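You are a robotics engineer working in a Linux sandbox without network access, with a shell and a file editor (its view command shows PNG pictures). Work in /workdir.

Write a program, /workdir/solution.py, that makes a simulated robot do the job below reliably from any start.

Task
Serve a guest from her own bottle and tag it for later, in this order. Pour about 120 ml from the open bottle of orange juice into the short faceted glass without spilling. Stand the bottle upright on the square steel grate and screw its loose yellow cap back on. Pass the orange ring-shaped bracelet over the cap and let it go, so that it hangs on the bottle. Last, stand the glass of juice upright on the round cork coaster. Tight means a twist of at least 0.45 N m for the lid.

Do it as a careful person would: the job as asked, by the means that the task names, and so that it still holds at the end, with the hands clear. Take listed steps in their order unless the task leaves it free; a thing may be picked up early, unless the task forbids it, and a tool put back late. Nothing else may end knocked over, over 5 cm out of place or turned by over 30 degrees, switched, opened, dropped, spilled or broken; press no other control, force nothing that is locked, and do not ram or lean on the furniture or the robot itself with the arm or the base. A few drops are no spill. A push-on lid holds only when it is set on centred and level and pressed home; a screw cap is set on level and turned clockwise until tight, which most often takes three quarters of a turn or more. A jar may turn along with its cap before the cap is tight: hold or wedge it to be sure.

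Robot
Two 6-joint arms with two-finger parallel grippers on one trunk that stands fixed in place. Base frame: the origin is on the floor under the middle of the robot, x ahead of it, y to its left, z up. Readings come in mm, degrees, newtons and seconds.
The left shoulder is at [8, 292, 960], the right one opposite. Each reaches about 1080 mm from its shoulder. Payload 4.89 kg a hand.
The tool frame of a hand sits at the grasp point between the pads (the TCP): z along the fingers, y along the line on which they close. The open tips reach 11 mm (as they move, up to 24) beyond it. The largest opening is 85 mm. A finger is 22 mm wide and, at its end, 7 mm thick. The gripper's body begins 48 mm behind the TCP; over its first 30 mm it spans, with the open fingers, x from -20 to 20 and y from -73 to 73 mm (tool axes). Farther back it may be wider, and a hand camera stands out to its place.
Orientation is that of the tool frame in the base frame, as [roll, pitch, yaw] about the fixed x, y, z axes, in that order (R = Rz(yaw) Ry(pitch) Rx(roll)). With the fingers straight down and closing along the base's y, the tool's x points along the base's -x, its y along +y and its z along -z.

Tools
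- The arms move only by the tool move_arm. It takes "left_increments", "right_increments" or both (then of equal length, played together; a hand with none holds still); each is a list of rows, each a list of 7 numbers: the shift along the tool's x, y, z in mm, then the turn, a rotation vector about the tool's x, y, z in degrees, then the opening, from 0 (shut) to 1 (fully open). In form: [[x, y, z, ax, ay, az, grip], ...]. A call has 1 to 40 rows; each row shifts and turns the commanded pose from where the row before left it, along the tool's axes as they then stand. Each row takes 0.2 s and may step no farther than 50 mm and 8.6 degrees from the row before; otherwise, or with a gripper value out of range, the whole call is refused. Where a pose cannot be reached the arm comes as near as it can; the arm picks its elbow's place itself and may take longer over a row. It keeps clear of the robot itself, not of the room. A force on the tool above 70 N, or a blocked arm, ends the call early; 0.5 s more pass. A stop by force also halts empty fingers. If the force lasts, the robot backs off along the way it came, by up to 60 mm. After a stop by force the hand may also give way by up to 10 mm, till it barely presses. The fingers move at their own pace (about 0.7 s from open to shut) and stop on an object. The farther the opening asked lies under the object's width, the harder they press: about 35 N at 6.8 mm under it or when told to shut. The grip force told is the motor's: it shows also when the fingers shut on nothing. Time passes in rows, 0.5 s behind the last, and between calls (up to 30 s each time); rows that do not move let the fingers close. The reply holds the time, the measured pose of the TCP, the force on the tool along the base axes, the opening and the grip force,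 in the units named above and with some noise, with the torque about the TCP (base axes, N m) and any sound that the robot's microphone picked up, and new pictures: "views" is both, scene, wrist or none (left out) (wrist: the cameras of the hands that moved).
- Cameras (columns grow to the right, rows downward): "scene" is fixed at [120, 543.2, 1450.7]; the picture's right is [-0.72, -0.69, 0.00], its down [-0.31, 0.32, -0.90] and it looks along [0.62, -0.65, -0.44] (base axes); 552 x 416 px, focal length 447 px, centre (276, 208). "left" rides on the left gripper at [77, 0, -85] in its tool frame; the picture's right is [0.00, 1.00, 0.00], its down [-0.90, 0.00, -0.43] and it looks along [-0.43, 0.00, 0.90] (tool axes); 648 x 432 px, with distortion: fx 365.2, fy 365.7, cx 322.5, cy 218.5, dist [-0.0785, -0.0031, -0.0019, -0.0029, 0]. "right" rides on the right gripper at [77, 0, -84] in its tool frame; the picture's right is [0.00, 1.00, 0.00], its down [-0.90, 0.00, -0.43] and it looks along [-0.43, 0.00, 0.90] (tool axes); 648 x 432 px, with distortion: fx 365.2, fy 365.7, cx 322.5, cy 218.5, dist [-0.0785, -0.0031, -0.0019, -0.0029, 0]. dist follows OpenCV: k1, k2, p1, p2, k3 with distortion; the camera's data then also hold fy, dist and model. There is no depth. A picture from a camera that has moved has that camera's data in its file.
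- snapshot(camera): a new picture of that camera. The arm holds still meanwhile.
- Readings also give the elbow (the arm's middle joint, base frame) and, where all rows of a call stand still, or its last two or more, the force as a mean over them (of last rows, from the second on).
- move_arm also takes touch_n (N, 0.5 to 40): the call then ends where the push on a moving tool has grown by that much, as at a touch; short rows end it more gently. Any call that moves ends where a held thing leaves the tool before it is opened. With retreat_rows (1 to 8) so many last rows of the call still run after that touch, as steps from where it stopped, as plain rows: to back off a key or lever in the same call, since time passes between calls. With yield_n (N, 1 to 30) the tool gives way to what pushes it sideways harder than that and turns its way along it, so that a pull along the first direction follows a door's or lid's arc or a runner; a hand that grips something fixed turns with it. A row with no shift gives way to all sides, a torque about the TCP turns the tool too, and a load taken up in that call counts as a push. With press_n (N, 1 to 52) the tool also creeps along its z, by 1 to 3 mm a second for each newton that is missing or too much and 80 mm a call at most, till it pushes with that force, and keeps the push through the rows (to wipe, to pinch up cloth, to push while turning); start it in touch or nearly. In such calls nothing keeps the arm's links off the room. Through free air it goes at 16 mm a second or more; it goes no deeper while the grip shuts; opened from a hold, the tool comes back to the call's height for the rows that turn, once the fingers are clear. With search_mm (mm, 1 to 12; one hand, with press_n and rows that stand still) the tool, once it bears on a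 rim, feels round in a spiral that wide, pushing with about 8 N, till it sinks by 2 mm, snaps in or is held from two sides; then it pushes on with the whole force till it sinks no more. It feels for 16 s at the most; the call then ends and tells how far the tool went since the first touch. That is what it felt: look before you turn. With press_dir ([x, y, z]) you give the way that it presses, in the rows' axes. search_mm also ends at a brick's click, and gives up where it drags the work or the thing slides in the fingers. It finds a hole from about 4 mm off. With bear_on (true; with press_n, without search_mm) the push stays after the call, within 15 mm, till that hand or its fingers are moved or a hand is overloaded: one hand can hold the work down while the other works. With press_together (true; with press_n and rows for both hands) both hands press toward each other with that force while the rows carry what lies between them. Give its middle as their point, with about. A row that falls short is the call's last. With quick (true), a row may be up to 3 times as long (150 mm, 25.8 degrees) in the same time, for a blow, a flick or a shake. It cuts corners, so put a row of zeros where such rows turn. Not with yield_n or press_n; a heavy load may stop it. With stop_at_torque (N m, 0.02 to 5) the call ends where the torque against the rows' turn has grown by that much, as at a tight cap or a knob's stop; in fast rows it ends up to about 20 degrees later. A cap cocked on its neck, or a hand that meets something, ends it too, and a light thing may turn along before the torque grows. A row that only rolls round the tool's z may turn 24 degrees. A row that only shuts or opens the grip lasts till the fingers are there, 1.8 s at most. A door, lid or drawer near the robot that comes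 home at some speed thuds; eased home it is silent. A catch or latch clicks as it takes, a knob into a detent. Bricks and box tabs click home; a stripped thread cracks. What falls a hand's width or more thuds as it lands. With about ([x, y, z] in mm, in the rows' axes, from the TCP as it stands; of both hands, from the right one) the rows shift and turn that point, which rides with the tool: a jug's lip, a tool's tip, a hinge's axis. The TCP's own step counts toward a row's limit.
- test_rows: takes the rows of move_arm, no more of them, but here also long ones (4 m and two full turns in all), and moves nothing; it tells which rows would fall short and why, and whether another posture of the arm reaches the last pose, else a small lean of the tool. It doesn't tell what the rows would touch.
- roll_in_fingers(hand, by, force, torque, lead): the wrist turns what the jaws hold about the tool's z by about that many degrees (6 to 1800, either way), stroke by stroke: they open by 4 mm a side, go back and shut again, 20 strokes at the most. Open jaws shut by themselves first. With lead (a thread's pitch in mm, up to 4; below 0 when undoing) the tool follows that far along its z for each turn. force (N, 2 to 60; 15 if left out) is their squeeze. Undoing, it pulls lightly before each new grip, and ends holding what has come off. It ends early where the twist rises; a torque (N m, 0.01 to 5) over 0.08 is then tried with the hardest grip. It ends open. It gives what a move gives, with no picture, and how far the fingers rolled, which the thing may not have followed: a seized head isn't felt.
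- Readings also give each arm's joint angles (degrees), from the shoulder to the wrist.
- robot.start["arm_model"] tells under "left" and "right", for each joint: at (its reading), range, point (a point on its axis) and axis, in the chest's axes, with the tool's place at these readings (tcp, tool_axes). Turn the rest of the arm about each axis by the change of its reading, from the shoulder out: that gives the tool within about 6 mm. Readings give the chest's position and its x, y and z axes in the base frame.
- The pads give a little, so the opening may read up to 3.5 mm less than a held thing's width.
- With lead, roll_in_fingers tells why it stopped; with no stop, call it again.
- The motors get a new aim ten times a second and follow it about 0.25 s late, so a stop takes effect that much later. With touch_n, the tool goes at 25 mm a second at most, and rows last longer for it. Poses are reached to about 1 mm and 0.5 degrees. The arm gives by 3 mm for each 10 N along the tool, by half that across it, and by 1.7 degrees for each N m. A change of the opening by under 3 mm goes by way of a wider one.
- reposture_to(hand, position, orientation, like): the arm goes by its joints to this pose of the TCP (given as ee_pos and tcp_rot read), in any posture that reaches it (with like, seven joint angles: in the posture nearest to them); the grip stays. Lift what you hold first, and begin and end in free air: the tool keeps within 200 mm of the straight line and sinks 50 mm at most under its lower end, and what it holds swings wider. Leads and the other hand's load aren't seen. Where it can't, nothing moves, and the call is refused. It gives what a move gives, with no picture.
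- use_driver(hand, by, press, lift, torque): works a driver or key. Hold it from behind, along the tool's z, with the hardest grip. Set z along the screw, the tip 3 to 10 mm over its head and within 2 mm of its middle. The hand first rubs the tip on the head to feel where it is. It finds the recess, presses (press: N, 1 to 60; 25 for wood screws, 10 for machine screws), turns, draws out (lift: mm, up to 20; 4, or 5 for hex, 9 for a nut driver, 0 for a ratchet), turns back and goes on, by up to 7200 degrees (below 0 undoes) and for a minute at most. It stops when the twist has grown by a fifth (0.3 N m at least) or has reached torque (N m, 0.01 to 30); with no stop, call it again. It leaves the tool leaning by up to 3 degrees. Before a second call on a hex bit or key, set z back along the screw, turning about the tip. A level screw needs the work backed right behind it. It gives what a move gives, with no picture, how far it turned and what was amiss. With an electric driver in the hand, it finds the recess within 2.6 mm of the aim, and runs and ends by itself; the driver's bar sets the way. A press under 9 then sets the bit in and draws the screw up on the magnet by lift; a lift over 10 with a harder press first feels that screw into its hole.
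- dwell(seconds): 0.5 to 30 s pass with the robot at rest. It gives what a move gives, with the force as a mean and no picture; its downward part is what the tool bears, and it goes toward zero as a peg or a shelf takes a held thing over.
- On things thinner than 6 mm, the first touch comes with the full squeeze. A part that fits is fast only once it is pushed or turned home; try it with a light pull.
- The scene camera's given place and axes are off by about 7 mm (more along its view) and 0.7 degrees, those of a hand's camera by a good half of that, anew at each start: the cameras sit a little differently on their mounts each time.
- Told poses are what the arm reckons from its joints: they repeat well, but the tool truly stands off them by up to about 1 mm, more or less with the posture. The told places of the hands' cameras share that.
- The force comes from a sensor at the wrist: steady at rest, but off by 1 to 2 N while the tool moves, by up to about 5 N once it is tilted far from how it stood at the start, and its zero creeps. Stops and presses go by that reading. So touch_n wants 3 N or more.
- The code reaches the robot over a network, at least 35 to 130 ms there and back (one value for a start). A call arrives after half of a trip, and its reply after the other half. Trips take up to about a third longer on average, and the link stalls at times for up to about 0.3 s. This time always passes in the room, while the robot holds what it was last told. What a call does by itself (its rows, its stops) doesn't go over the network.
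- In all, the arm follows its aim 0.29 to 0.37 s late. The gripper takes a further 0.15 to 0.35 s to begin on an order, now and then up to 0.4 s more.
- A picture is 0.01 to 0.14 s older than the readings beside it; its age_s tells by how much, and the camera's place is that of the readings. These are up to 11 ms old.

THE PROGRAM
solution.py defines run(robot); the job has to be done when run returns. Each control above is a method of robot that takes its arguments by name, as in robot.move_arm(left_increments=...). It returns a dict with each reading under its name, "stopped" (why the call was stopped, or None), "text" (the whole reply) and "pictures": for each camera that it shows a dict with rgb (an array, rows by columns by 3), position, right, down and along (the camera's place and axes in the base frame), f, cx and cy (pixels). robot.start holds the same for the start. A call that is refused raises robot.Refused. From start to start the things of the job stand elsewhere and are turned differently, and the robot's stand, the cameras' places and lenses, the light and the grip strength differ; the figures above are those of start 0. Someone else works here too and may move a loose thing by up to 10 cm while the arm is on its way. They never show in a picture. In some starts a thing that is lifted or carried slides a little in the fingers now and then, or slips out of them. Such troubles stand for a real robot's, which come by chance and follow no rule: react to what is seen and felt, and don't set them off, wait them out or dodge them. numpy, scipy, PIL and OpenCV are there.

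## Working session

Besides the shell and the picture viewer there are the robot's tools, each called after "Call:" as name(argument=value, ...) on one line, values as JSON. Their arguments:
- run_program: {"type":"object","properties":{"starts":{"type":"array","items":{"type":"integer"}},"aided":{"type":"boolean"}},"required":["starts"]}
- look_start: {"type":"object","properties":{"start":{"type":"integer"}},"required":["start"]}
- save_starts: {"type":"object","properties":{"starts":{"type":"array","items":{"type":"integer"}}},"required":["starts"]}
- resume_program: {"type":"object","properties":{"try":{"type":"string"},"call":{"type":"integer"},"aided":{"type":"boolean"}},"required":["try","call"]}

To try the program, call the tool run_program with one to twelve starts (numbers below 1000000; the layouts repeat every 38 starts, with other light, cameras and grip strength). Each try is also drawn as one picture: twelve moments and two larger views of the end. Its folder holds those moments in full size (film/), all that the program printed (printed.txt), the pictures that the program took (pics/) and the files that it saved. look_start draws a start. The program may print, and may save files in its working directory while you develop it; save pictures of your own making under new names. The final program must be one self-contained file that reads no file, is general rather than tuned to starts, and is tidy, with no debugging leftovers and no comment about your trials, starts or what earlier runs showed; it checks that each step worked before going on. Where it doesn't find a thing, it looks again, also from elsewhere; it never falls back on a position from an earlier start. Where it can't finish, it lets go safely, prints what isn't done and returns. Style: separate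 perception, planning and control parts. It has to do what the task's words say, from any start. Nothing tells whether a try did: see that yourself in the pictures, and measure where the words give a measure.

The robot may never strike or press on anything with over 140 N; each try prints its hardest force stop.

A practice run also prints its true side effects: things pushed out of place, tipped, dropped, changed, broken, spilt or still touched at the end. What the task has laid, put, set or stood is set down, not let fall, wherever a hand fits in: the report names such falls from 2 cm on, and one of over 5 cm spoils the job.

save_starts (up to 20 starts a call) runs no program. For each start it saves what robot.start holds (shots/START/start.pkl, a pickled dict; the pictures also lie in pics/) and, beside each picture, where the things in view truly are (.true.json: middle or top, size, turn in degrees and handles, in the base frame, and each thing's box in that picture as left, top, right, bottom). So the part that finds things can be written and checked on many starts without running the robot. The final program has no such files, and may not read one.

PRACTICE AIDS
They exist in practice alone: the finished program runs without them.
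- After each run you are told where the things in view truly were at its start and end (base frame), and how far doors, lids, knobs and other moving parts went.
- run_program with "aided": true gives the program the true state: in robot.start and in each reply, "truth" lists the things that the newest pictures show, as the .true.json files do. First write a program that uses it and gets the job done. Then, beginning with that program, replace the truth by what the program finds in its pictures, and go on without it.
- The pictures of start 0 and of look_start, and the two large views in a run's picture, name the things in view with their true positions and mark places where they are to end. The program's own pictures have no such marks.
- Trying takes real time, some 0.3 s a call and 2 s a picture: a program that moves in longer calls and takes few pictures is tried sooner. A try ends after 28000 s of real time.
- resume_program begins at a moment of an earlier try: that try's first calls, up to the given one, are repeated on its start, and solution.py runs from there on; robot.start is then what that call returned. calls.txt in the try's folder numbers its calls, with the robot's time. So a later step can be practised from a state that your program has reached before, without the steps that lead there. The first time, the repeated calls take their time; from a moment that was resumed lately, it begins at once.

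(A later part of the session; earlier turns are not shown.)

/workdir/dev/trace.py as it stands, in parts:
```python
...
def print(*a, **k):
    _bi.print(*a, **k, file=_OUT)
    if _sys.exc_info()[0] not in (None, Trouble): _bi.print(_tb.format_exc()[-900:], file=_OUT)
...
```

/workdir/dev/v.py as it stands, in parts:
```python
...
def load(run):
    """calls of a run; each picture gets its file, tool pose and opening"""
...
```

```bash
cd /workdir; cat src/g_job.py
```

```text
# ======================================================================================
# The job
# ======================================================================================

PORTION = 120.0
TIGHT = 0.62                        # the twist that the cap is turned to, in N m
JUST_TIGHT = 0.5                    # enough if the fingers slip on the cap before that
THREAD_DEPTH = 2.8                  # how far the cap sinks as it is screwed on
PECKS = 9
SETBACKS = 10


class Job:
    """The steps of the job, in their order, and what has been achieved."""

    def __init__(self, robot):
        self.bench = Bench(robot)
        self.arms = self.bench.arms
        self.achieved = set()

    def open_steps(self):
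        steps = (("find the things", self.survey, "surveyed" in self.achieved),
                 ("pour the juice", self.pour, "poured" in self.achieved),
                 ("stand the bottle on the grate", self.stand_bottle, self.stands_on("bottle", "grate")),
                 ("set the cap on", self.set_cap_on, "cap" in self.achieved),
                 ("screw the cap tight", self.tighten_cap, "tight" in self.achieved),
                 ("hang the bracelet on the bottle", self.hang_bracelet, "ring" in self.achieved),
                 ("stand the glass on the coaster", self.serve_glass, self.stands_on("glass", "coaster")))
        return [(words, step) for words, step, done in steps if not done]

    def stands_on(self, name, base):
        places = self.bench.places
        return {name, base} <= places.keys() - self.bench.lost and gap(places[name].foot, places[base].foot) < 20

    def survey(self):
        self.bench.survey()
        self.achieved.add("surveyed")

    # ---- pouring ----

    def pour(self):
        """Takes the bottle and pours the portion while the other hand watches the glass."""
        bench, arms = self.bench, self.arms
        bench.make_way(lambda room: plan_pour(room).cost, ("glass", "bottle"))
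        side = bench.take("bottle", lambda room: plan_pour(room).grasp)
        watcher = other(side)
        bench.set_posture(watcher, True)
        for _ in range(ATTEMPTS):
            plan = plan_tipping(bench.room(), side, bench.held_grip(side))
            if not np.isfinite(plan.cost):
                raise Trouble("the bottle cannot be tipped over the glass")
            upright = pouring_frames(bench.places["glass"].foot, plan.heading, plan.sense, [0]) @ arms.load[side].tool
            if bench.confirm(watcher, "glass", 40.0, clear_of=upright):
                bench.travel(side, upright[0])
                bench.check_hold(side)
                bench.travel(watcher, plan.watch)
                if bench.spot(watcher, "glass") < 15:
                    return self.tip(side, plan)
        raise Trouble("the glass does not stay in one place")

    def tip(self, side, plan):
        """Tips the bottle by what the other hand's camera sees in the glass, and rights it again."""
        bench, arms = self.bench, self.arms
        glass, tilt = bench.places["glass"].foot, 0.0

        def tip_to(goal, pace):
            nonlocal tilt
            tilts = np.linspace(tilt, goal, 2 + int(abs(goal - tilt) / 4))[1:]
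            arms.move(side, pouring_frames(glass, plan.heading, plan.sense, tilts) @ arms.load[side].tool, pace)
            tilt = goal

        def measure():
            bench.juice = juice_in_glass(bench.view(other(side)), glass)
            return arms.readings["time"], tilt, bench.juice

        def fill():
            history = [measure()]
            while (step := pouring_step(history, PORTION)) is not None:
                if tilt + step > STEEPEST_TILT or len(history) > 80:
                    raise Trouble("the juice does not arrive in the glass")
                if len(history) % 4 == 1:
                    bench.check_hold(side)
                tip_to(tilt + step, BRISK)
                history.append(measure())

        try:
            tip_to(60.0, STEADY)
            for round_ in range(ATTEMPTS):
                fill()
                last = tilt
                tip_to(last - 12, BRISK)
                arms.wait(3.0)
                if measure()[2] > PORTION - 10 - 2 * round_:
                    self.achieved.add("poured")
                    print(f"The glass holds about {bench.juice:.0f} ml.")
                    return
                tip_to(last - 0.5, STEADY)
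            raise Trouble("the glass does not fill")
        finally:
            tip_to(0.0, STEADY)

    def stand_bottle(self):
        """Sets the bottle on the grate, turned so that a hand can hold it while the cap is tightened."""
        bench = self.bench
        side = bench.take("bottle", lambda room: plan_move(room, "bottle", top_of(room, "grate")))
        bench.put_on(side, "grate", tightening_costs(bench.room()))

    # ---- capping and tagging ----

    def fetch(self, name):
        """Brings the cap or the bracelet over the bottle's neck; gives the hand and its heading."""
        bench = self.bench
        bench.make_way(lambda room: plan_fetching(room, name).cost, (name,))
        side = bench.take(name, lambda room: plan_fetching(room, name))
        if name == "cap" and is_upside_down(bench.latest[side], bench.held_pose(side)):
            side = bench.turn_cap_over(side)
        lowering = plan_lowering(bench.room(), side, name, bench.held_grip(side))
        if not np.isfinite(lowering.cost):
            raise Trouble(f"the {name} cannot be brought over the bottle")
        seat, tool = frame(seat_of(bench.room(), name), lowering.heading), self.arms.load[side].tool
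        bench.travel(side, seat @ shift(peeking_offset(name, tool)) @ tool)
        return side, lowering.heading

    def leave_on_bottle(self, side, name):
        """Lets go of the cap or the bracelet and looks whether it stays on the bottle."""
        bench, foot = self.bench, self.bench.places["bottle"].foot
        bench.release(side)
        if not lies_on_bottle(name, bench.view(side), foot):
            bench.note_fall(name, frame(foot, 0.0))
            raise Trouble(f"the {name} is not to be seen on the bottle")
        self.achieved.add(name)

    def centre_on_neck(self, view):
        """Takes the open bottle's place from its collar in a view from above."""
        bottle = self.bench.places["bottle"]
        foot = find_collar(view, bottle.foot)
        if foot is None:
            self.bench.lost.add("bottle")
            raise Trouble("the neck is not where it was")
        self.bench.places["bottle"] = bottle._replace(foot=foot)

    def centre_on_cap(self, view, height):
        """Takes the capped bottle's place from its cap, at that height over the seat."""
        bottle = self.bench.places["bottle"]
        cap, score = refine(LOOKS["cap"], [view], Place(seat_of(self.bench.room(), "cap") + height * UP, 0.0))
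        if score < LOOKS["cap"].least or gap(cap.foot, bottle.foot) > 12:
            self.bench.lost.add("bottle")
            raise Trouble("the cap is not to be seen on the bottle")
        self.bench.places["bottle"] = bottle._replace(foot=np.append(cap.foot[:2], bottle.foot[2]))

    def set_cap_on(self):
        """Lowers the cap over the neck, trying a little to one side whenever it catches on the rim."""
        bench, arms = self.bench, self.arms
        side, heading = self.fetch("cap")

        def seat():
            return frame(seat_of(bench.room(), "cap"), heading)

        def over_seat(spot, height):
            return seat() @ shift((*spot, height)) @ arms.load[side].tool

        self.centre_on_neck(bench.check_hold(side))
        arms.move(side, [over_seat(peeking_offset("cap", arms.load[side].tool)[:2], 15.0)], GENTLE)
        self.centre_on_neck(bench.check_hold(side))
        misses = []
        while len(misses) < PECKS:
            spot = next_peck(misses)
            arms.move(side, [over_seat(spot, 13.0)], PROBE)
            if not arms.feel(side, over_seat(spot, -7.0), 3.0):
                raise Trouble("the cap did not meet the neck")
            *spot, height = (np.linalg.inv(seat()) @ bench.held_pose(side))[:3, 3]
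            if height < 3.5:
                return self.leave_on_bottle(side, "cap")
            misses.append(spot)
        arms.move(side, [over_seat((0, 0), 40.0)], GENTLE)
        raise Trouble("the cap does not go on")

    def tighten_cap(self):
        """One hand holds the bottle while the other turns the cap."""
        bench, arms = self.bench, self.arms
        bench.make_way(lambda room: plan_tightening(room).cost, ("glass", "ring"))
        holder = plan_tightening(bench.room()).side
        if holder is None:
            raise Trouble("there is no room to hold the bottle and turn its cap")
        side = other(holder)
        bench.set_posture(side, False)
        _, hold = bench.seize("bottle", lambda room: plan_holding(room, holder)
                              if self.stands_on("bottle", "grate") else NO_GRASP)
        bottle = arms.pose(holder) @ np.linalg.inv(hold)
        bench.places["bottle"] = Place(ground_under(bench.room(), bottle[:3, 3]), bearing(bottle[:3, 0]))
        screw = plan_turning(bench.room(side), side)
        if not np.isfinite(screw.cost):
            raise Trouble("there is no room to turn the cap")

        def over_seat(height):
            return frame(seat_of(bench.room(), "cap") + height * UP, screw.first) @ screw.grip.tool

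        arms.command[side] = screw.grip.opening
        bench.travel(side, over_seat(35.0))
        self.centre_on_cap(bench.view(side, seat_of(bench.room(), "cap")), 0.0)
        if arms.feel(side, over_seat(0.0), 8.0, PROBE):
            raise Trouble("the fingers met the cap")
        twist = self.turn_cap(screw)
        self.achieved.add("tight")
        print(f"The cap is tightened with {twist:.2f} N m.")
        arms.grip(side, screw.grip.opening)
        bench.back_off(side, "cap", screw.grip.tool)
        arms.grip(holder, FULL_OPENING)
        bench.back_off(holder, "bottle", hold)
        self.centre_on_cap(bench.view(side, seat_of(bench.room(), "cap")), -THREAD_DEPTH)

    def turn_cap(self, screw):
        """Turns the cap clockwise, stroke by stroke, until it is tight; gives the twist that it took.

        It goes briskly while the cap runs free, then in small steps.
        """
        arms, side, tool = self.arms, screw.side, screw.grip.tool
        seat, twists = seat_of(self.bench.room(), "cap"), []

        def cap():
            return arms.pose(side) @ np.linalg.inv(tool)

        for _ in range(math.ceil(800 / (screw.first - screw.last))):
            idle = arms.twist(side, seat)
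            arms.grip(side, 0.0)
            for _ in range(60):
                if not self.bench.grips(side, "cap") or cap()[2, 3] < seat[2] - THREAD_DEPTH - 5:
                    raise Trouble("the cap is not between the fingers")
                if not 5 < (left := (bearing(cap()[:3, 0]) - screw.last) % 360) < 340:
                    break
                if not twists or len(twists) > 4 and max(twists[-3:]) < 0.12:
                    twists = [0.0] if arms.screw(side, cap()[:3, 3], min(left, 190.0), until=0.2) else []
                    continue
                arms.screw(side, cap()[:3, 3], 4.0)
                twists.append(arms.twist(side, seat) - idle)
                if twists[-1] > TIGHT or len(twists) > 5 and min(twists[-5:]) > JUST_TIGHT:
                    return twists[-1]
            arms.grip(side, WIDTH["cap"] + 12)
            foot = np.append(seat[:2], cap()[2, 3])
            arms.move(side, frame(foot, np.linspace(screw.last, screw.first, 12)) @ tool, BRISK, 1.0)
        raise Trouble("the cap does not get tight")

    def hang_bracelet(self):
        """Lowers the bracelet over the cap until it meets the bottle's shoulder, and lets it go."""
        bench, arms = self.bench, self.arms
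        side, heading = self.fetch("ring")

        def over_seat(height):
            return frame(seat_of(bench.room(), "ring") + height * UP, heading) @ arms.load[side].tool

        self.centre_on_cap(bench.check_hold(side), -THREAD_DEPTH)
        arms.move(side, [over_seat(HEIGHT["bottle"] - SEAT["ring"] + 10)], GENTLE, 1.0)
        if not arms.feel(side, over_seat(15.0), 4.0, PROBE):
            arms.feel(side, over_seat(0.0), 3.0)
        if bench.held_pose(side)[2, 3] > seat_of(bench.room(), "ring")[2] + 30:
            arms.move(side, [over_seat(80.0)], GENTLE)
            bench.lost.add("bottle")
            raise Trouble("the bracelet caught on the cap")
        self.leave_on_bottle(side, "ring")

    def serve_glass(self):
        def plan(room):
            return plan_move(room, "glass", top_of(room, "coaster"))

        bench = self.bench
        bench.make_way(lambda room: plan(room).cost, ("glass",))
        side = bench.take("glass", plan)
        bench.put_on(side, "coaster")
        if not shows_cork(bench.latest[side], bench.places["coaster"].foot):
            bench.find(side, "coaster")

    # ---- all in all ----

    def work(self):
        """Takes the first open step again and again, recovering from setbacks."""
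        setbacks, shaken = [], False
        for _ in range(40):
            if not self.open_steps() or len(setbacks) > SETBACKS:
                return
            try:
                if shaken:
                    self.achieved |= self.bench.recover()
                shaken = False
                self.open_steps()[0][1]()
            except Exception as trouble:
                print(f"Setback: {trouble}.")
                if isinstance(trouble, Bump) or str(trouble) in setbacks:
                    self.bench.doubt_vessels()
                setbacks, shaken = setbacks + [str(trouble)], True

    def leave(self):
        """Sets down what is still held and takes the hands away."""
        for side in SIDES:
            for action in (self.bench.free_hands, lambda: self.arms.load[side] and self.bench.put_aside(side),
                           lambda: self.bench.park(side)):
                try:
                    action()
                except Exception as trouble:
                    print(f"While letting go: {trouble}.")


def run(robot):
    job = Job(robot)
    job.work()
    job.leave()
    for words, _ in job.open_steps():
        print(f"Not done: {words}.")
```

```bash
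cd /workdir; cat src/d_plan_tasks.py
```

```text
# A way to hold a thing: the wrist posture, the tool's pose in the thing's frame, the opening
# before the fingers close, a cost that ranks it, and the sign that the wrist's roll has to keep
# where it is close to its limit and the thing must not be rolled over.
Grip = namedtuple("Grip", "flipped tool opening cost roll", defaults=(0,))
# A grip used by one arm from one heading.
Grasp = namedtuple("Grasp", "cost side grip heading")
Pour = namedtuple("Pour", "cost grasp heading sense watch")
Screw = namedtuple("Screw", "cost side grip first last")
NO_GRASP = Grasp(np.inf, None, None, None)
NO_POUR = Pour(np.inf, NO_GRASP, None, None, None)

HEADINGS = np.arange(-180.0, 180.0, 5.0)
WIDTH_SLACK = 6.0                   # how far from its width the fingers may stop on a thing
CAMERA_IN_TOOL = np.array([77.0, 0.0, -84.0])
LIFT = 34.0                         # how far a thing is raised before it is carried
AWKWARD = 6.0                       # the cost of a step above which things are better moved first
STEEPEST_TILT = 84.0
RIPPLES = 4.0                       # how much fuller the glass looks while juice runs in
CAP_PLAY = 0.9                      # how far off the neck's middle the cap still goes on
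OVER_ALL_THINGS = TABLE + 245
WORK_AREA = (380.0, -560.0), (1200.0, 600.0)


def side_grip(dip, height, back, cost, roll=0):
    return Grip(roll == 0, tool_pose(dip, True, -back, height), FULL_OPENING, cost, roll)


def top_grip(name, dip, camera_up, cost):
    """A grip on a flat thing with the lowest corner of the pads just clear of the counter."""
    tip, sin, cos = tip_reach(WIDTH[name]), math.sin(math.radians(dip)), math.cos(math.radians(dip))
    ahead = 11 * sin - tip * cos - 11 * (dip - 45) / 45
    tool = tool_pose(dip, camera_up, ahead, 2 + tip * sin + 11 * cos)
    return Grip(False, tool, min(FULL_OPENING, WIDTH[name] + 24), cost)


LEVEL_GRIPS = [side_grip(0, 95, 0, 0.0), side_grip(0, 95, 6, 1.0)]
GRIPS = {
    "bottle": LEVEL_GRIPS + [side_grip(22, 105, 7, 2.0, roll) for roll in (-1, 1)],
    "glass": [side_grip(16, 41, 5, 0.0), side_grip(12, 44, 5, 0.5), side_grip(8, 47, 6, 1.2),
              side_grip(28, 40, 11, 3.0, -1), side_grip(28, 40, 11, 3.0, 1)],
    "cap": [top_grip("cap", 90, False, 0.0), top_grip("cap", 75, False, 1.0), top_grip("cap", 60, False, 2.0),
            top_grip("cap", 45, True, 4.0)],
    "ring": [top_grip("ring", 90, False, 0.0), top_grip("ring", 75, False, 0.5), top_grip("ring", 60, False, 1.0),
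             top_grip("ring", 48, True, 2.0), top_grip("ring", 38, True, 3.0)],
}


def approach(name, tool):
    """Tool poses in the thing's frame, from where the hand has a good look up to the grip."""
    if HEIGHT[name] < 20:
        steps = [(0, 0, 75), (0, 0, 35), (0, 0, 0)]
    else:
        steps = [(-125, 0, 50 if name == "bottle" else 35), (-75, 0, 0), (-35, 0, 0), (0, 0, 0)]
    return shift(steps) @ tool


def handling_cost(room, side, name, grip, foot, headings):
    """For each heading, the cost of taking the thing from this spot or leaving it there."""
    frames = frame(foot, headings)[:, None]
    under = [n for n, p in room.places.items() if n in BASES and foot[2] > TABLE + 3 and gap(p.foot, foot) < RADIUS[n]]
    empty = Stance(side, grip.flipped, grip.opening, None)
    loaded = Stance(side, grip.flipped, WIDTH[name], Load(name, grip.tool))
    room = room.without(name)
    cost = grip.cost + room.without(*under).cost(empty, frames @ approach(name, grip.tool))
    if grip.roll:
        cost[room.models[side].solve(frames[:, 0] @ grip.tool, grip.flipped)[0][:, 5] * grip.roll < 0] = np.inf
    possible = np.isfinite(cost)
    cost[possible] += 0.3 * room.cost(loaded, frames[possible] @ shift(LIFT * UP) @ grip.tool)
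    return cost


def plan_grasp(room, side, name, grip, near=None):
    """The best heading, near a given one if any, to take a thing from.

    The bottle is taken by its flats and the bracelet beside its chip.
    """
    place = room.places[name]
    if name == "bottle":
        skew = np.repeat(np.arange(-15.0, 16.0, 5.0), 4)
        headings, extra = wrap(place.yaw + np.tile([0, 90, 180, 270], 7) + skew), (skew / 7) ** 2
    elif name == "ring":
        headings, extra = HEADINGS, np.maximum(0, np.abs(wrap(HEADINGS - place.yaw, 180)) - 40) / 15
    else:
        headings, extra = HEADINGS, 0.0
    if near is not None:
        turn = np.abs(wrap(headings - near))
        extra = extra + np.where(turn < 16, turn / 50, np.inf)
    return cheapest(room, side, grip, place.foot, headings,
                    handling_cost(room, side, name, grip, place.foot, headings) + extra)


def plan_setting_down(room, side, name, grip, foot, extra=0.0):
    return cheapest(room, side, grip, foot, HEADINGS, handling_cost(room, side, name, grip, foot, HEADINGS) + extra)


def cheapest(room, side, grip, foot, headings, costs):
    """The grasp of least cost; among equals, the one that points most nearly away from the shoulder."""
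    costs = costs + np.abs(wrap(headings - bearing(foot - room.models[side].base))) / 300
    best = int(np.argmin(costs))
    return Grasp(costs[best], side, grip, headings[best]) if np.isfinite(costs[best]) else NO_GRASP


def least(plans):
    return min(plans, key=lambda plan: plan.cost)


def plan_move(room, name, foot, sides=SIDES):
    """The grasp with which one arm takes a thing and also gets it to the foot point."""
    def both_ends(side, grip):
        grasp = plan_grasp(room, side, name, grip)
        if not np.isfinite(grasp.cost):
            return NO_GRASP
        return grasp._replace(cost=grasp.cost + plan_setting_down(room, side, name, grip, foot).cost)

    return least(both_ends(side, grip) for side in sides for grip in GRIPS[name])


def elbow_room(room, name, spots):
    """How far a thing at each of the spots would be from the nearest other one."""
    return np.min([np.linalg.norm(spots[..., :2] - p.foot[:2], axis=-1) - RADIUS[n] - RADIUS[name]
                   for n, p in room.places.items() if n != name], axis=0)


def free_spots(room, name, count=24):
    """Clear spots among the things or between them and the robot's middle, roomy and central ones first."""
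    feet = np.array([(600.0, 0.0)] + [p.foot[:2] for p in room.places.values()])
    walls = ConvexHull(feet, qhull_options="QJ").equations
    spots = np.array(list(itertools.product(np.arange(520.0, 1000.0, 30.0), np.arange(-360.0, 361.0, 30.0))))
    spots = spots[(spots @ walls[:, :2].T + walls[:, 2]).max(1) < 40]
    space = elbow_room(room, name, spots)
    rank = np.linalg.norm(spots - (820, 0), axis=1) - 2 * np.minimum(space, 90)
    chosen = []
    for spot in spots[space > 20][np.argsort(rank[space > 20])]:
        if len(chosen) < count and all(gap(spot, c) > 50 for c in chosen):
            chosen.append(np.append(spot, TABLE))
    return chosen


def plan_relay(room, name, judge, good_enough=4.0):
    """A spot to move a thing to so that the next step, which `judge` prices, becomes possible."""
    best_cost, best_spot = np.inf, None
    for tried, spot in enumerate(free_spots(room, name)):
        move = plan_move(room, name, spot)
        if move.cost < best_cost:
            heading = plan_setting_down(room, move.side, name, move.grip, spot).heading
            after = judge(room.having(name, Place(spot, heading)))
            if move.cost + after < best_cost:
                best_cost, best_spot = move.cost + after, spot
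            if after < good_enough / 2:
                break
        if best_spot is not None and tried >= 7:
            break
    return best_cost, best_spot


def pouring_frames(glass, heading, sense, tilts):
    """Poses of the bottle as it tips sideways (sense +1: to the left of the heading) over the glass."""
    tilts = np.asarray(tilts, float)
    rad = np.radians(tilts)
    clear = LIFT + BOTTLE_MOUTH * np.cos(rad) + (37 - MOUTH_RADIUS) * np.sin(rad)
    back = np.interp(tilts, (0, 30, 55, 65), (110, 65, 18, 6))
    lip = np.stack([0 * tilts, -sense * back, np.maximum(clear, HEIGHT["glass"] + 32)], -1)
    tipped = shift(lip) @ spin((1, 0, 0), -sense * tilts) @ shift((0, -sense * MOUTH_RADIUS, -BOTTLE_MOUTH))
    return frame(glass, np.asarray(heading)[..., None]) @ tipped


def plan_tipping(room, side, grip):
    """Heading and sense of the pour for the arm that has the bottle, and the pose of the hand that watches."""
    glass = room.places["glass"].foot
    room = room.without("bottle")
    pourer = Stance(side, grip.flipped, WIDTH["bottle"], Load("bottle", grip.tool))
    watcher = Stance(other(side), True, FULL_OPENING, None)
    headings = np.arange(-90.0, 91.0, 10.0)
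    ways = [(heading, sense) for sense in (1, -1) for heading in headings]
    poses = np.concatenate([pouring_frames(glass, headings, sense, (0, 20, 40, 60, 72, 90)) for sense in (1, -1)])
    poses = poses @ grip.tool
    costs = room.cost(pourer, poses)
    stands = [tool_pose(0, True, -back, 110) for back in (160, 210, 270)]
    posts = np.concatenate([frame(glass, headings) @ stand for stand in stands])
    behind = glass + np.array([90, 130, 170])[:, None, None] * direction(headings)
    clutter = sum((np.linalg.norm((behind - place.foot)[..., :2], axis=-1) < RADIUS[name] + 35).any(0)
                  for name, place in room.places.items() if name in ("cap", "ring", "coaster"))
    best = NO_POUR
    for i in np.argsort(costs)[:8]:
        if costs[i] >= best.cost:
            break
        heading, sense = ways[i]
        slant = np.cos(np.radians(headings - heading - 90 * sense))
        watch = room.beside(pourer, poses[i]).cost(watcher, posts[:, None]) / 2
        watch += np.tile(slant ** 2 + clutter, 3) + np.repeat((0.0, 0.6, 1.5), len(headings))
        if costs[i] + watch.min() < best.cost:
            best = Pour(costs[i] + watch.min(), None, heading, sense, posts[watch.argmin()])
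    return best


def pouring_step(history, portion):
    """How much farther to tip, from the (time, tilt, ml) seen so far; None when it is time to stop."""
    times, tilts, amounts = np.array(history[-4:]).T
    flow = max(0.0, np.polyfit(times, amounts, 1)[0]) if len(times) > 1 else 0.0
    missing = portion + RIPPLES - amounts[-2:].mean() - 0.9 * flow
    if missing < 2:
        return None
    if amounts[-1] < 3:
        return 3.0 if tilts[-1] < 68 else 1.0
    if missing > 35:
        return 0.5 if flow < 6.0 else 0.0
    return 0.4 if flow < 3.0 and np.ptp(tilts[-3:]) == 0 else 0.0


def top_of(room, name):
    return room.places[name].foot + HEIGHT[name] * UP


def seat_of(room, name):
    return room.places["bottle"].foot + SEAT[name] * UP


def ground_under(room, spot):
    """The point of the counter, grate or coaster below a spot."""
    for name, radius in (("grate", GRATE_SIDE / 2), ("coaster", RADIUS["coaster"] - 5)):
        if name in room.places:
            x, y, _ = transform(np.linalg.inv(frame(*room.places[name])), spot[None])[0]
            if (max(abs(x), abs(y)) if name == "grate" else math.hypot(x, y)) < radius:
                return np.append(spot[:2], TABLE + HEIGHT[name])
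    return np.append(spot[:2], TABLE)


def plan_pour(room):
    """The whole pour with the things where they stand, up to the bottle's place on the grate."""
    def with_grip(side, grip):
        grasp = plan_grasp(room, side, "bottle", grip)
        if not np.isfinite(grasp.cost):
            return NO_POUR
        pour = plan_tipping(room, side, grip)
        standing = plan_setting_down(room, side, "bottle", grasp.grip, top_of(room, "grate"))
        return pour._replace(cost=pour.cost + grasp.cost + min(standing.cost, 6.0) / 2, grasp=grasp)

    return least(with_grip(side, grip) for side in SIDES for grip in LEVEL_GRIPS)


def plan_strokes(room, side, grip):
    """The widest clockwise sweep of headings in which a hand can turn the cap on a bottle."""
    ways = frame(seat_of(room, "cap"), HEADINGS)[:, None] @ shift([(0, 0, -4), (0, 0, 35)]) @ grip.tool
    free = room.without("bottle").cost(Stance(side, False, grip.opening, None), ways) < 4.5
    roll = room.models[side].solve(ways[:, 0], False)[0][:, 5]
    first, steps = None, 0
    for i in np.flatnonzero(free):
        n = 0
        while n < 60 and free[i - n - 1] and abs(roll[i - n - 1] - roll[i - n]) < 30:
            n += 1
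        if n > steps:
            first, steps = HEADINGS[i], n
    if steps < 7:
        return Screw(np.inf, side, grip, None, None)
    return Screw(grip.cost + 30 / steps, side, grip, first, first - 5.0 * steps)


def plan_holding(room, side):
    return least(plan_grasp(room, side, "bottle", grip) for grip in LEVEL_GRIPS)


def plan_turning(room, side):
    return least(plan_strokes(room, side, grip) for grip in GRIPS["cap"])


def plan_tightening(room):
    """The grasp that holds the bottle, priced with how well the other hand can then turn the cap."""
    def with_holder(side):
        hold = plan_holding(room, side)
        if not np.isfinite(hold.cost):
            return NO_GRASP
        pose = frame(room.places["bottle"].foot, hold.heading) @ hold.grip.tool
        turn = plan_turning(room.beside(Stance(side, True, WIDTH["bottle"], None), pose), other(side))
        return hold._replace(cost=hold.cost / 2 + turn.cost)

    return least(with_holder(side) for side in SIDES)


def tightening_costs(room):
    """For each heading that the bottle may be set on the grate at, how awkward it gets to tighten the cap."""
    yaws = np.arange(0.0, 90.0, 15.0)
    costs = [min(plan_tightening(room.having("bottle", Place(top_of(room, "grate"), yaw))).cost, 15.0) for yaw in yaws]
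    return np.interp(HEADINGS, yaws, costs, period=90.0)


def peeking_offset(name, tool):
    """Where to hold the cap or the bracelet, from its seat, for the hand's camera to see the neck past it."""
    if name == "cap":
        return min(0.0, -72.0 - transform(tool, CAMERA_IN_TOOL[None])[0, 0]), 0.0, 40.0
    dip = math.degrees(math.atan2(-tool[2, 2], tool[0, 2]))
    return np.interp(dip, (60, 90), (0, 32)), 0.0, np.interp(dip, (50, 60), (85, 128))


def plan_lowering(room, side, name, grip):
    """The heading at which a hand lowers the cap or the bracelet over the bottle's neck."""
    seat = seat_of(room, name)
    ways = frame(seat, HEADINGS)[:, None] @ shift([(0, 0, 0), (0, 0, 80), peeking_offset(name, grip.tool)]) @ grip.tool
    costs = room.without("bottle", name).cost(Stance(side, False, grip.opening, None), ways)
    return cheapest(room, side, grip, seat, HEADINGS, costs)


def next_peck(misses):
    """Where, from the neck's supposed middle, the cap most likely goes on after it has caught at the misses."""
    spots = grid((0.25, 0.25), 14)
    odds = np.exp(-0.5 * ((spots / (1.3, 0.8)) ** 2).sum(1))
    for miss in misses:
        odds[np.linalg.norm(spots - miss, axis=1) < CAP_PLAY] *= 0.1
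    return spots[((cdist(spots, spots) < CAP_PLAY) @ odds).argmax()]


def plan_fetching(room, name):
    """The grasp that picks the cap or the bracelet up, priced with lowering it over the neck."""
    def with_grip(side, grip):
        grasp = plan_grasp(room, side, name, grip)
        if not np.isfinite(grasp.cost):
            return NO_GRASP
        return grasp._replace(cost=grasp.cost + plan_lowering(room, side, name, grip).cost)

    return least(with_grip(side, grip) for side in SIDES for grip in GRIPS[name])


def plan_taking_over(room, side):
    """The steep grip on the cap with which a hand best gets it over the bottle."""
    return min(GRIPS["cap"][:3], key=lambda grip: grip.cost + plan_lowering(room, side, "cap", grip).cost)


def plan_handovers(room, side, tool, grip):
    """Ways, best first, to pass on a cap that is held upside down: the giver's pose and the taker's approach."""
    spots = np.array(list(itertools.product((520.0, 620.0, 720.0), (-120.0, 0.0, 120.0), (1080.0, 1200.0))))
    turns = np.array(list(itertools.product(np.arange(-180.0, 180.0, 20.0), (65.0, 90.0, 115.0), range(0, 360, 45))))
    turns = spin(UP, turns[:, 0]) @ spin((0, 1, 0), turns[:, 1]) @ spin(UP, turns[:, 2])
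    caps = (shift(spots)[:, None] @ turns).reshape(-1, 4, 4)
    giver = Stance(side, False, WIDTH["cap"], Load("cap", tool))
    receiver = Stance(other(side), False, grip.opening, None)
    over = shift(HEIGHT["cap"] * UP) @ spin((1, 1, 0), 180.0)
    receive = caps[:, None] @ over @ approach("cap", grip.tool)
    costs = room.cost(receiver, receive) + (caps[:, 2, 3] - TABLE) / 200
    possible = np.isfinite(costs)
    costs[possible] += room.cost(giver, caps[possible, None] @ shift([(0, 0, 0), (0, 0, 60)]) @ tool)
    for i in np.argsort(costs)[:np.isfinite(costs).sum()]:
        if np.isfinite(room.beside(giver, caps[i] @ tool).cost(receiver, receive[i, None, :1])[0]):
            yield caps[i] @ tool, receive[i]


def plan_toppling(room, name, wheel):
    """The hand and its way by which an open finger strokes over a flat thing that stands on its edge."""
    options = []
    for side, grip, turn, sense in itertools.product(SIDES, GRIPS[name], (-105, -90, -75, 75, 90, 105), (-1, 1)):
        base, tool = frame(wheel.foot, wheel.yaw + turn), grip.tool.copy()
        tool[:3, 3] = (WIDTH[name] - 2) * UP
        way = base @ shift([(0, 0, 60), (0, 0, 0), (0, 62 * sense, 0), (0, 62 * sense, 60)]) @ tool
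        landing = transform(base, np.array([[0, sense * (WIDTH[name] + HEIGHT[name]) / 2, 0]]))[0]
        cost = grip.cost + abs(abs(turn) - 90) / 10 + max(0.0, 4 - elbow_room(room, name, landing) / 10)
        cost += room.without(name).cost(Stance(side, False, FULL_OPENING, None), way[None])[0]
        options.append((cost, side, way))
    cost, side, way = min(options, key=lambda option: option[0])
    return (side, way) if np.isfinite(cost) else (None, None)


def plan_look(room, later, stance, now, target, pitch, distance):
    """Tool poses, best first, from which the hand's camera sees a point about as asked.

    They also suit the room as it will be later, when the other arm has moved on.
    """
    headings, poses, extra = np.arange(-180.0, 180.0, 15.0), [], []
    for steeper, farther in itertools.product((0, -10, 10, -20), (1.0, 1.25, 0.85, 1.55)):
        tool = tool_pose(pitch + steeper + (-21 if stance.flipped else 21), stance.flipped)
        sight = tool_pose(pitch + steeper, True)[:3, 2]
        tool[:3, 3] = -distance * farther * sight - tool[:3, :3] @ CAMERA_IN_TOOL
        poses.append(frame(target, headings) @ tool)
        extra += [abs(steeper) / 12 + abs(math.log(farther)) * 5] * len(headings)
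    poses = np.concatenate(poses)
    costs = later.cost(stance, poses[:, None]) + extra + np.linalg.norm(poses[:, :3, 3] - now[:3, 3], axis=1) / 600
    costs += np.abs(wrap(np.tile(headings, 16) - bearing(target - room.models[stance.side].base))) / 90
    poses, costs = poses[np.isfinite(costs)], costs[np.isfinite(costs)]
    hidden = obstruction(room, poses, target)
    order = np.argsort(costs + 10 * hidden + 4 * obstruction(later, poses, target))
    return poses[order[hidden[order] < 0.5][:6]]


def obstruction(room, poses, target):
    """For each pose of a hand, from 0 to 1, how much the bottle or the other arm hides a target from its camera."""
    balls, cameras = room.balls, transform(poses, CAMERA_IN_TOOL[None])[:, 0]
    bottle = room.places.get("bottle")
    if bottle and gap(bottle.foot, target) > 60:
        balls = np.vstack([balls, moved_balls(frame(*bottle), load_balls("bottle"))])
    if not len(balls) or not len(cameras):
        return np.zeros(len(cameras))
    rays = target + np.linspace(0.15, 1, 14)[:, None] * (cameras[:, None] - target)
    clear = (cdist(rays.reshape(-1, 3), balls[:, :3]) - balls[:, 3]).reshape(len(cameras), -1, len(balls))
    return np.clip(1 - clear.min((1, 2)) / 60, 0, 1)


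def plan_standing_off(room, stance, stops):
    """Poses, nearest first, at which an arm can wait beside the stops on its way."""
    steps = np.vstack([reach * direction(np.arange(0.0, 360.0, 30.0)) for reach in (130.0, 260.0, 390.0)])
    poses = np.concatenate([shift(steps) @ stop for stop in stops])
    detour = sum(np.linalg.norm(poses[:, :3, 3] - stop[:3, 3], axis=1) for stop in stops)
    costs = room.cost(stance, poses[:, None]) + detour / 200
    return poses[np.argsort(costs)[:np.isfinite(costs).sum()]]


def survey_stops(side, round_):
    """Postures and poses from which a hand's camera sees its half of the counter; others for each round."""
    y, forward, turn = ((170, 0, 0), (60, -50, 15), (300, 30, -20), (200, -90, -10))[round_]
    sign = 1 if side == "left" else -1
    rows = ((False, 430, 1260, 90), (False, 640, 1230, 90), (False, 790, 1200, 70), (True, 620, 1220, 25))
    return [(flipped, frame((x + forward, sign * y - 30, z), sign * turn) @ tool_pose(dip, flipped))
            for flipped, x, z, dip in rows]


def close_to(a, b):
    return np.linalg.norm(a[:3, 3] - b[:3, 3]) < 3 and np.linalg.norm(turn_between(a, b)) < 2


def raised_pose(side, flipped, x, y, z, heading):
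    """A pose of the left hand, or its mirror image for the right one."""
    sign = 1 if side == "left" else -1
    return frame((x, sign * y, z), sign * heading) @ tool_pose(20 if flipped else 90, flipped)


def rest_poses(side, flipped):
    """High and close to the shoulder, clear of all things; the later ones make more room for the other arm."""
    rows = (((560, 420, 1280, 25), (470, 540, 1300, 55), (470, 540, 1480, 55)) if flipped else
            ((360, 320, 1290, 0), (330, 330, 1480, 0)))
    return [raised_pose(side, flipped, *row) for row in rows]


def flipping_pose(side, flipped):
    """Where the wrist changes its posture: far enough inward for the shoulder to swing out as it does."""
    return raised_pose(side, flipped, *((600, 320, 1290, 10) if flipped else (400, 240, 1290, 0)))
```

```bash
cd /workdir; cat dev/u.py; cat dev/v.py | head -80; cat dev/fake_extra.py; cat dev/ed.py; ls runs | tail -50
```

```text
"""views of a run without log: tool poses from the pictures' camera data"""
exec(open('/workdir/dev/v.py').read())
for f in ('c_plan_core','d_plan_tasks','e_control','f_bench'): exec(open(f'/workdir/src/{f}.py').read())
def upics(run):
    out=[]
    for f in sorted(glob.glob(f'/workdir/runs/{run}/pics/*.json')):
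        if 'scene' in f or 'true' in f: continue
        p=json.load(open(f)); p['file']=f[:-4]+'png'; p['side']=f.split('_')[-1][:-5]; p['n']=int(f.split('/')[-1].split('_')[0]); out.append(p)
    return sorted(out,key=lambda p:p['n'])
def uviews(run,opening=85.,most=200):
    P=upics(run)[:most]; told={}; V=[]
    for p in P:
        cam=told_mount(p,np.eye(4))
        if p['n']==0:
            T=np.diag([-1.,1,-1,1]); T[:3,3]=cam[:3,3]-T[:3,:3]@np.array([77,0,-84.5]); told[p['side']]=np.linalg.inv(T)@cam; continue
        q=dict(p,rgb=cv2.imread(p['file'])[:,:,::-1]); v=View(q,cam@np.linalg.inv(told[p['side']]),opening,told[p['side']]); v.side=p['side']; v.n=p['n']; V.append(v)
    for s in SIDES:
        m=mount_from_pads([v for v in V if v.side==s][:4],told[s])
        for v in V:
            if v.side==s: v.mounted(m)
    return V
def usurvey(V):
    b=Bench.__new__(Bench); b.places={}; b.lost=set(); b.juice=0; b.room=lambda side=None:Room(None,b.places)
    for name in ("bottle","grate","coaster","cap","ring","glass"):
        s,p,clear=b.search_on(None,name,V); b.note_place(name,p,clear); print(name,'%.2f'%s,b.places[name].foot,'%.0f'%b.places[name].yaw)
    return b
import pickle,json,sys,glob,time,warnings
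for f in ('a_base','b_see_core','b_see_things'): exec(open(f'/workdir/src/{f}.py').read())
np.set_printoptions(precision=3,suppress=True,linewidth=200)
def toolof(r,c):
    T=shift(r[c+'_ee_pos']); T[:3,:3]=Rotation.from_euler('xyz',r[c+'_tcp_rot'],degrees=True).as_matrix(); return T
def oldlog(run):
    out=[]
    for e in pickle.load(open(f'/workdir/runs/{run}/log.pkl','rb')):
        for c,p in e['r']['pictures'].items():
            if c!='scene': out.append((c,p,toolof(e['last'],c),e['last'][c+'_grip_width'],e['tag']))
    return out
def upright(v,xy,z0,z1,half,k=4,img=None,foot=900):
    d=unit(np.r_[np.array(xy[:2])-v.eye[:2],0]); r=np.cross(d,UP)
    a,z=np.meshgrid(np.arange(-half,half,1/k),np.arange(z1,z0,-1/k))
    u,w=v.project(np.r_[xy[:2],foot]+a[...,None]*r+z[...,None]*UP)
    im=cv2.remap((v.rgb if img is None else img).astype(np.uint8),u.astype(np.float32),w.astype(np.float32),cv2.INTER_CUBIC)
    for zz in range(int(z0),int(z1)):
        if zz%10==0:
            y=int((z1-zz)*k); cv2.line(im,(0,y),(12,y),(255,255,255)); cv2.putText(im,str(zz),(14,y+3),0,0.35,(255,255,0))
    for aa in range(-half,half):
        if aa%10==0: x=int((aa+half)*k); cv2.line(im,(x,0),(x,10),(255,255,255)); cv2.line(im,(x,im.shape[0]-10),(x,im.shape[0]),(255,255,255))
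    return im
def crop(v,centre,half_mm,size=400,img=None,pts=None,gain=1.0,label=None):
    u,w=v.project(np.asarray(centre,float)); h=half_mm/v.pixel_size(np.asarray(centre,float)); k=size/2/h
    A=np.array([[k,0,size/2-k*u],[0,k,size/2-k*w]],float)
    im=cv2.warpAffine(np.clip((v.rgb if img is None else img)*gain,0,255).astype(np.uint8),A,(size,size),flags=cv2.INTER_CUBIC)
    if pts is not None:
        pu,pw=v.project(pts.reshape(-1,3))
        for a,b in zip(pu,pw):
            if np.isfinite(a+b): cv2.circle(im,(int((a*k+A[0,2])*16),int((b*k+A[1,2])*16)),14,(0,255,0),-1,cv2.LINE_AA,4)
    if label: cv2.putText(im,str(label),(3,12),0,0.4,(255,255,0))
    return im
def stretch(im,g=9):
    f=(im[...,0]+im[...,1])/2; f=f-cv2.GaussianBlur(f,(0,0),6); return np.repeat(np.clip(128+f*g,0,255)[...,None],3,2)
def hcat(ims):
    h=max(i.shape[0] for i in ims); return np.hstack([cv2.copyMakeBorder(i,0,h-i.shape[0],0,2,cv2.BORDER_CONSTANT) for i in ims])
def tile(ims,cols):
    rows=[hcat(ims[i:i+cols]) for i in range(0,len(ims),cols)]; w=max(r.shape[1] for r in rows)
    return np.vstack([cv2.copyMakeBorder(r,0,2,0,w-r.shape[1],cv2.BORDER_CONSTANT) for r in rows])
def show(im,name='m'): cv2.imwrite(f'/workdir/dev/{name}.png',np.ascontiguousarray(im[:,:,::-1]).astype(np.uint8))

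_LOGS={}
def load(run):
    """calls of a run; each picture gets its file, tool pose and opening"""
    if run in _LOGS: return _LOGS[run]
    d=f'/workdir/runs/{run}'; L=pickle.load(open(d+'/log.pkl','rb'))
    files=[f for f in sorted(glob.glob(d+'/pics/*.png')) if not f.split('/')[-1].startswith('000_')]
    last=None; T={}; k=0; n=-1
    for e in L:
        if e['call']=='note': continue
        n+=1; e['n']=n
        if 'left_ee_pos' in e['r']: last=e['r']
        e['last']=last
        if e['pics']: T={**T,**e['truth']}
        e['known']=T
        for c,p in sorted(e['pics'].items()):
            if e['call']=='start': p['file']=d+f'/pics/000_{c}.png'
            else: p['file']=files[k]; k+=1; assert p['file'].endswith(c+'.png'),(p['file'],c)
    _LOGS[run]=L; return L
def viewof(e,c=None,mount=None):
    c=c or next(iter(e['pics'])); p=dict(e['pics'][c]); p['rgb']=cv2.imread(p['file'])[:,:,::-1]; T=toolof(e['last'],c)
    v=View(p,T,e['last'][c+'_grip_width'],told_mount(p,T) if mount is None else mount); v.side=c; v.e=e; return v
def shots(run): return [e for e in load(run) if e['call']=='snapshot' and 'scene' not in e['pics']]
def feet(e):
    out={}
    for n,t in e['known'].items():
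        if n in HEIGHT: out[n]=Place(np.array([*t['centre'][:2],t['foot_top_z'][0]]),t['yaw']+(90 if n=='ring' else 0))
    return out
def mounts(run):
    S=shots(run); out={}
    for c in SIDES:
        vs=[viewof(e) for e in S if c in e['pics'] and e['last'][c+'_grip_width']>84.5][:5]
        if vs: e=load(run)[0]; out[c]=mount_from_pads(vs,told_mount(e['pics'][c],toolof(e['r'],c)))
    return out
def views(run):
    import os
    f=f'/workdir/runs/{run}/mounts2.pkl'
    if not os.path.exists(f): pickle.dump(mounts(run),open(f,'wb'))
    M=pickle.load(open(f,'rb'))
    return [viewof(e,None,M[next(iter(e['pics']))]) for e in shots(run)]
def offset_in_hand(*a): return 0.0,0.6
def is_upside_down(view,thing): return (F.T['cap'][:3,2]@thing[:3,2])<0
def lies_on_bottle(name,view,foot): return name in F.on
def slide_in_hand(*a): return 0.0,True
def shows_cork(view,foot): return gap(true('coaster').foot,foot)<20
def _nm(look): return next((k for k,l in LOOKS.items() if l is look),'glass')
def share(look,view):
    n=_nm(look); pts=true(n).foot+min(RADIUS[n],68)*direction(np.arange(0,360,20.))+min(HEIGHT[n]/2,50)*UP
    u,w=view.project(pts); ok=view.shows(pts,1)
    return np.mean([o and not view.hidden[int(b),int(a)] for o,a,b in zip(ok,u,w)])
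_locate=locate
def locate(look,view,known,reach):
    s=share(look,view)
    if s<0.7 and known.foot[2]<1000: F.events.append('hidden %s %.1f'%(_nm(look),s))
    return _locate(look,view,known,reach) if s>0.55 or known.foot[2]>1000 else None
def search(look,views,low,high,height=TABLE,taken=()): return true(look,height,0.4+2.5*SLOP),float(any(share(look,v)>0.55 for v in views))
def find_wheel(name,view,foot): return None
def edit(p,*pairs):
    p='/workdir/'+p; s=open(p).read()
    for a,b in pairs:
        assert s.count(a)==1,(p,a,s.count(a)); s=s.replace(a,b)
    open(p,'w').write(s)
def cut(p,a,b,new):
    p='/workdir/'+p; s=open(p).read(); assert s.count(a)==1,(a,s.count(a)); i=s.index(a); j=s.index(b,i) if b else len(s)
    open(p,'w').write(s[:i]+new+s[j:])
023_start1028
023_start1029
023_start1030
023_start1034
023_start1036
023_start62
024_start1015
025_start1015
026_start2000
026_start2001
026_start2002
026_start2003
026_start2004
026_start2005
026_start2006
026_start2007
026_start2008
026_start2009
026_start2010
026_start2011
027_start1019
027_start1021
027_start1069
027_start1107
027_start2007
027_start2009
028_start2012
028_start2013
028_start2014
028_start2015
028_start2016
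028_start2017
028_start2018
028_start2019
028_start2020
028_start2021
028_start2022
028_start2023
029_start2024
029_start2025
029_start2026
029_start2027
029_start2028
029_start2029
029_start2030
029_start2031
029_start2032
029_start2033
029_start2034
029_start2035
```

```bash
cd /workdir; ls runs/029_start2033 | head -20; ls runs/029_start2033/pics | tail -30; cat runs/029_start2033/printed.txt; cat dev/ends.py; ls runs | wc -l; ls -d runs/*/log.pkl | wc -l
```

```text
calls.txt
film
film.png
pics
printed.txt
solution.py
949_left.json
949_left.png
953_left.json
953_left.png
959_right.json
959_right.png
961_right.json
961_right.png
963_right.json
963_right.png
967_right.json
967_right.png
972_left.json
972_left.png
974_left.json
974_left.png
976_left.json
976_left.png
980_left.json
980_left.png
985_right.json
985_right.png
987_right.json
987_right.png
989_right.json
989_right.png
993_right.json
993_right.png
999_left.json
999_left.png
The glass holds about 116 ml.
The cap is tightened with 0.64 N m.
Setback: the coaster is nowhere to be seen.
Setback: the coaster is nowhere to be seen.
Setback: the coaster is nowhere to be seen.
Setback: the coaster is nowhere to be seen.
Setback: the coaster is nowhere to be seen.
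Setback: the coaster is nowhere to be seen.
Setback: the coaster is nowhere to be seen.
Setback: the coaster is nowhere to be seen.
Setback: the coaster is nowhere to be seen.
Setback: the coaster is nowhere to be seen.
Setback: the coaster is nowhere to be seen.
Not done: stand the bottle on the grate.
Not done: stand the glass on the coaster.
import sys,glob,cv2,numpy as np
ims=[]
for d in sorted(glob.glob(f'/workdir/runs/{sys.argv[1]}_*')):
    f=sorted(glob.glob(d+'/film/*'))
    im=cv2.imread([x for x in f if x.endswith(('png','jpg'))][-1]); im=cv2.resize(im,(480,int(480*im.shape[0]/im.shape[1])),interpolation=cv2.INTER_AREA)
    cv2.putText(im,d.split('start')[-1],(4,16),0,0.6,(0,255,255),2); ims.append(im)
while len(ims)%4: ims.append(ims[0]*0)
cv2.imwrite('/workdir/dev/m.png',np.vstack([np.hstack(ims[i:i+4]) for i in range(0,len(ims),4)]))
125
88
```

```bash
cd /workdir; tail -40 runs/029_start2033/calls.txt | cut -c1-200; cat dev/t97.py; cat dev/t96.py
```

```text
1172 2154.8 s snapshot
1173 2156.8 s move_arm
1174 2156.9 s snapshot
1175 2158.5 s move_arm
1176 2158.6 s snapshot
1177 2162.3 s move_arm
1178 2167.7 s reposture_to
1179 2169.5 s move_arm
1180 2169.6 s snapshot
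1181 2171.6 s move_arm
1182 2174.6 s move_arm
1183 2179.2 s reposture_to
1184 2180.7 s move_arm
1185 2180.8 s snapshot
1186 2182.6 s move_arm
1187 2182.7 s snapshot
1188 2184.3 s move_arm
1189 2184.4 s snapshot
1190 2186.9 s move_arm
1191 2191.5 s reposture_to
1192 2193.3 s move_arm
1193 2193.4 s snapshot
1194 2195.7 s move_arm
1195 2197.2 s move_arm
1196 2201.8 s reposture_to
1197 2203.0 s move_arm
1198 2203.1 s snapshot
1199 2205.2 s move_arm
1200 2205.3 s snapshot
1201 2207.1 s move_arm
1202 2207.2 s snapshot
1203 2209.8 s move_arm
1204 2214.4 s reposture_to
1205 2216.0 s move_arm
1206 2216.1 s snapshot
1207 2218.0 s move_arm
1208 2221.0 s move_arm
1209 2221.9 s move_arm
1210 2222.8 s move_arm
1211 2223.7 s move_arm
exec(open('/workdir/dev/u.py').read())
warnings.simplefilter('ignore')
V=uviews('029_start2034',most=70)
T=np.array([1031,-36,900.]); W=[v for v in V[12:] if v.side=='right' and v.tool[2,3]<1015 and abs(v.tool[2,2])<0.05 and gap(v.tool[:3,3],T)<170]
p=refine(LOOKS['glass'],[W[0]],Place(T,0))[0]; print(p.foot)
print(['%.0f'%juice_in_glass(v,p.foot) for v in W])
show(tile([crop(v,T+50*UP,75,320,label='%.0f'%juice_in_glass(v,p.foot)) for v in W[-5:]],5))
import sys; sys.argv=['x']
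exec(open('/workdir/dev/fake.py').read().split("if __name__")[0])
F=Fake(18); room=Room(F.M,F.places()); p=plan_pour(room); print(p.cost,p.heading,p.sense,p.grasp.grip.tool[:3,3],p.grasp.heading)
g=p.grasp.grip
for dx in (-6,-3,0,3,6):
  for dz in (0,5):
    t=shift((dx,0,dz))@g.tool; q=plan_tipping(room,'left',g._replace(tool=t))
    poses=pouring_frames(room.places['glass'].foot,p.heading,p.sense,(0,20,40,60,72,90))@t
    r=room.without('bottle'); st=Stance('left',True,73.5,Load('bottle',t))
    print(dx,dz,'%.1f'%q.cost,q.heading,r.cost(st,poses[:,None]),r.models['left'].solve(poses,True)[0][:,2])
for k in range(38):
    F=Fake(k); room=Room(F.M,F.places()); p=plan_pour(room)
    if np.isfinite(p.cost):
        c=[plan_tipping(room,p.grasp.side,p.grasp.grip._replace(tool=shift((dx,0,0))@p.grasp.grip.tool)).cost for dx in (-5,0,5)]
        if max(c)>c[1]+0.5: print(k,np.array(c))
```

```bash
cd /workdir; grep -l "served.pkl" dev/*.py; grep -l "shows_cork" dev/*.py; for f in $(grep -l "shows_cork" dev/t*.py); do echo "== $f"; cat $f; done; nproc
```

```text
dev/t52.py
dev/t53.py
dev/t55.py
dev/e14.py
dev/fake_extra.py
dev/final_v1.py
dev/final_v2.py
dev/final_v3.py
2
```

```bash
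cd /workdir; cat dev/t52.py; echo ======; cat dev/t55.py; python - <<'E'
import pickle
S=pickle.load(open('/workdir/dev/served.pkl','rb')); print(type(S),len(S)); print(str(S[:3] if isinstance(S,list) else list(S.items())[:3])[:600])
E
```

```text
exec(open('/workdir/dev/v.py').read())
import os
D=[]
for run in sorted(os.listdir('/workdir/runs')):
    if int(run[:3])<10 or not os.path.exists(f'/workdir/runs/{run}/log.pkl'): continue
    L=load(run); notes=[e for e in L if e['call']=='note' and e.get('what')=='spot' and e['name']=='glass' and e['juice']>30]
    if not notes: continue
    V={v.e['n']:v for v in views(run)}
    for nt in notes:
        v=V.get(nt['n'])
        if v is None or 'glass' not in v.e['truth']: continue
        F=feet(v.e)
        if run=='016_start55' and nt['n']>260: continue
        D.append(dict(run=run,n=nt['n'],file=v.e['pics'][v.side]['file'],pic=v.e['pics'][v.side],tool=v.tool,opening=v.opening,mount=np.linalg.inv(v.tool)@v.camera,F={k:tuple(p) for k,p in F.items()},juice=nt['juice']))
    _LOGS.clear()
pickle.dump(D,open('/workdir/dev/served.pkl','wb')); print(len(D))
======
exec(open('/workdir/dev/v.py').read())
import os
D=pickle.load(open('/workdir/dev/served.pkl','rb'))
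def mk(d):
    p=dict(d['pic']); p['rgb']=cv2.imread(d['file'])[:,:,::-1]; return View(p,d['tool'],d['opening'],d['mount'])
def frac(view,foot):
    places = level_places(foot[None, :2], foot[2])
    on, beside = (view.sample(warmth, arc(view.eye, places, radius, height, -80, 80, 33), 1.0) for radius, height in ((42.0, 6), (64.0, 0.0)))
    return seen_mean(np.where(np.isfinite(on + beside), on - beside > 0.12, np.nan))[0], np.nanmedian(on-beside)
rng=np.random.default_rng(0)
pos=[];neg=[];mv=[]
for d in D:
    v=mk(d); g=d['F']['glass'][0]
    if g[2]>903:
        c=d['F']['coaster'][0]
        r=np.array([frac(v,c+5*direction(a)) for a in np.arange(0,360,45.)]); pos.append(r[:,0].min()); print(d['run'],d['n'],'%.2f %.2f %.2f'%(frac(v,c)[0],r[:,0].min(),r[:,1].min()),end=' | ')
        mv.append(max(frac(v,c+40*direction(a))[0] for a in np.arange(0,360,45.)))
    else: neg.append(frac(v,g)[0])
print(); print('pos',np.sort(pos)); print('neg',np.nanmax(neg)); print('moved 40',np.nanmax(mv))
<class 'list'> 67
[{'run': '012_start20', 'n': 181, 'file': '/workdir/runs/012_start20/pics/213_right.png', 'pic': {'position': array([ 838.4, -106.5, 1069.5]), 'right': array([ 0.3416, -0.9398,  0.0022]), 'down': array([-0.5163, -0.1896, -0.8351]), 'along': array([ 0.7853,  0.2841, -0.55  ]), 'f': 365.2, 'cx': 322.5, 'cy': 218.5, 'fy': 365.7, 'dist': array([-0.0785, -0.0031, -0.0019, -0.0029,  0.    ]), 'model': 'radial', 'age_s': 0.036, 'file': '/workdir/runs/012_start20/pics/213_right.png'}, 'tool': array([[ 1.28315538e-01,  3.42174775e-01,  9.30833791e-01,
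         9.06300000e+02],
       [ 4.92557201e-02, 
```

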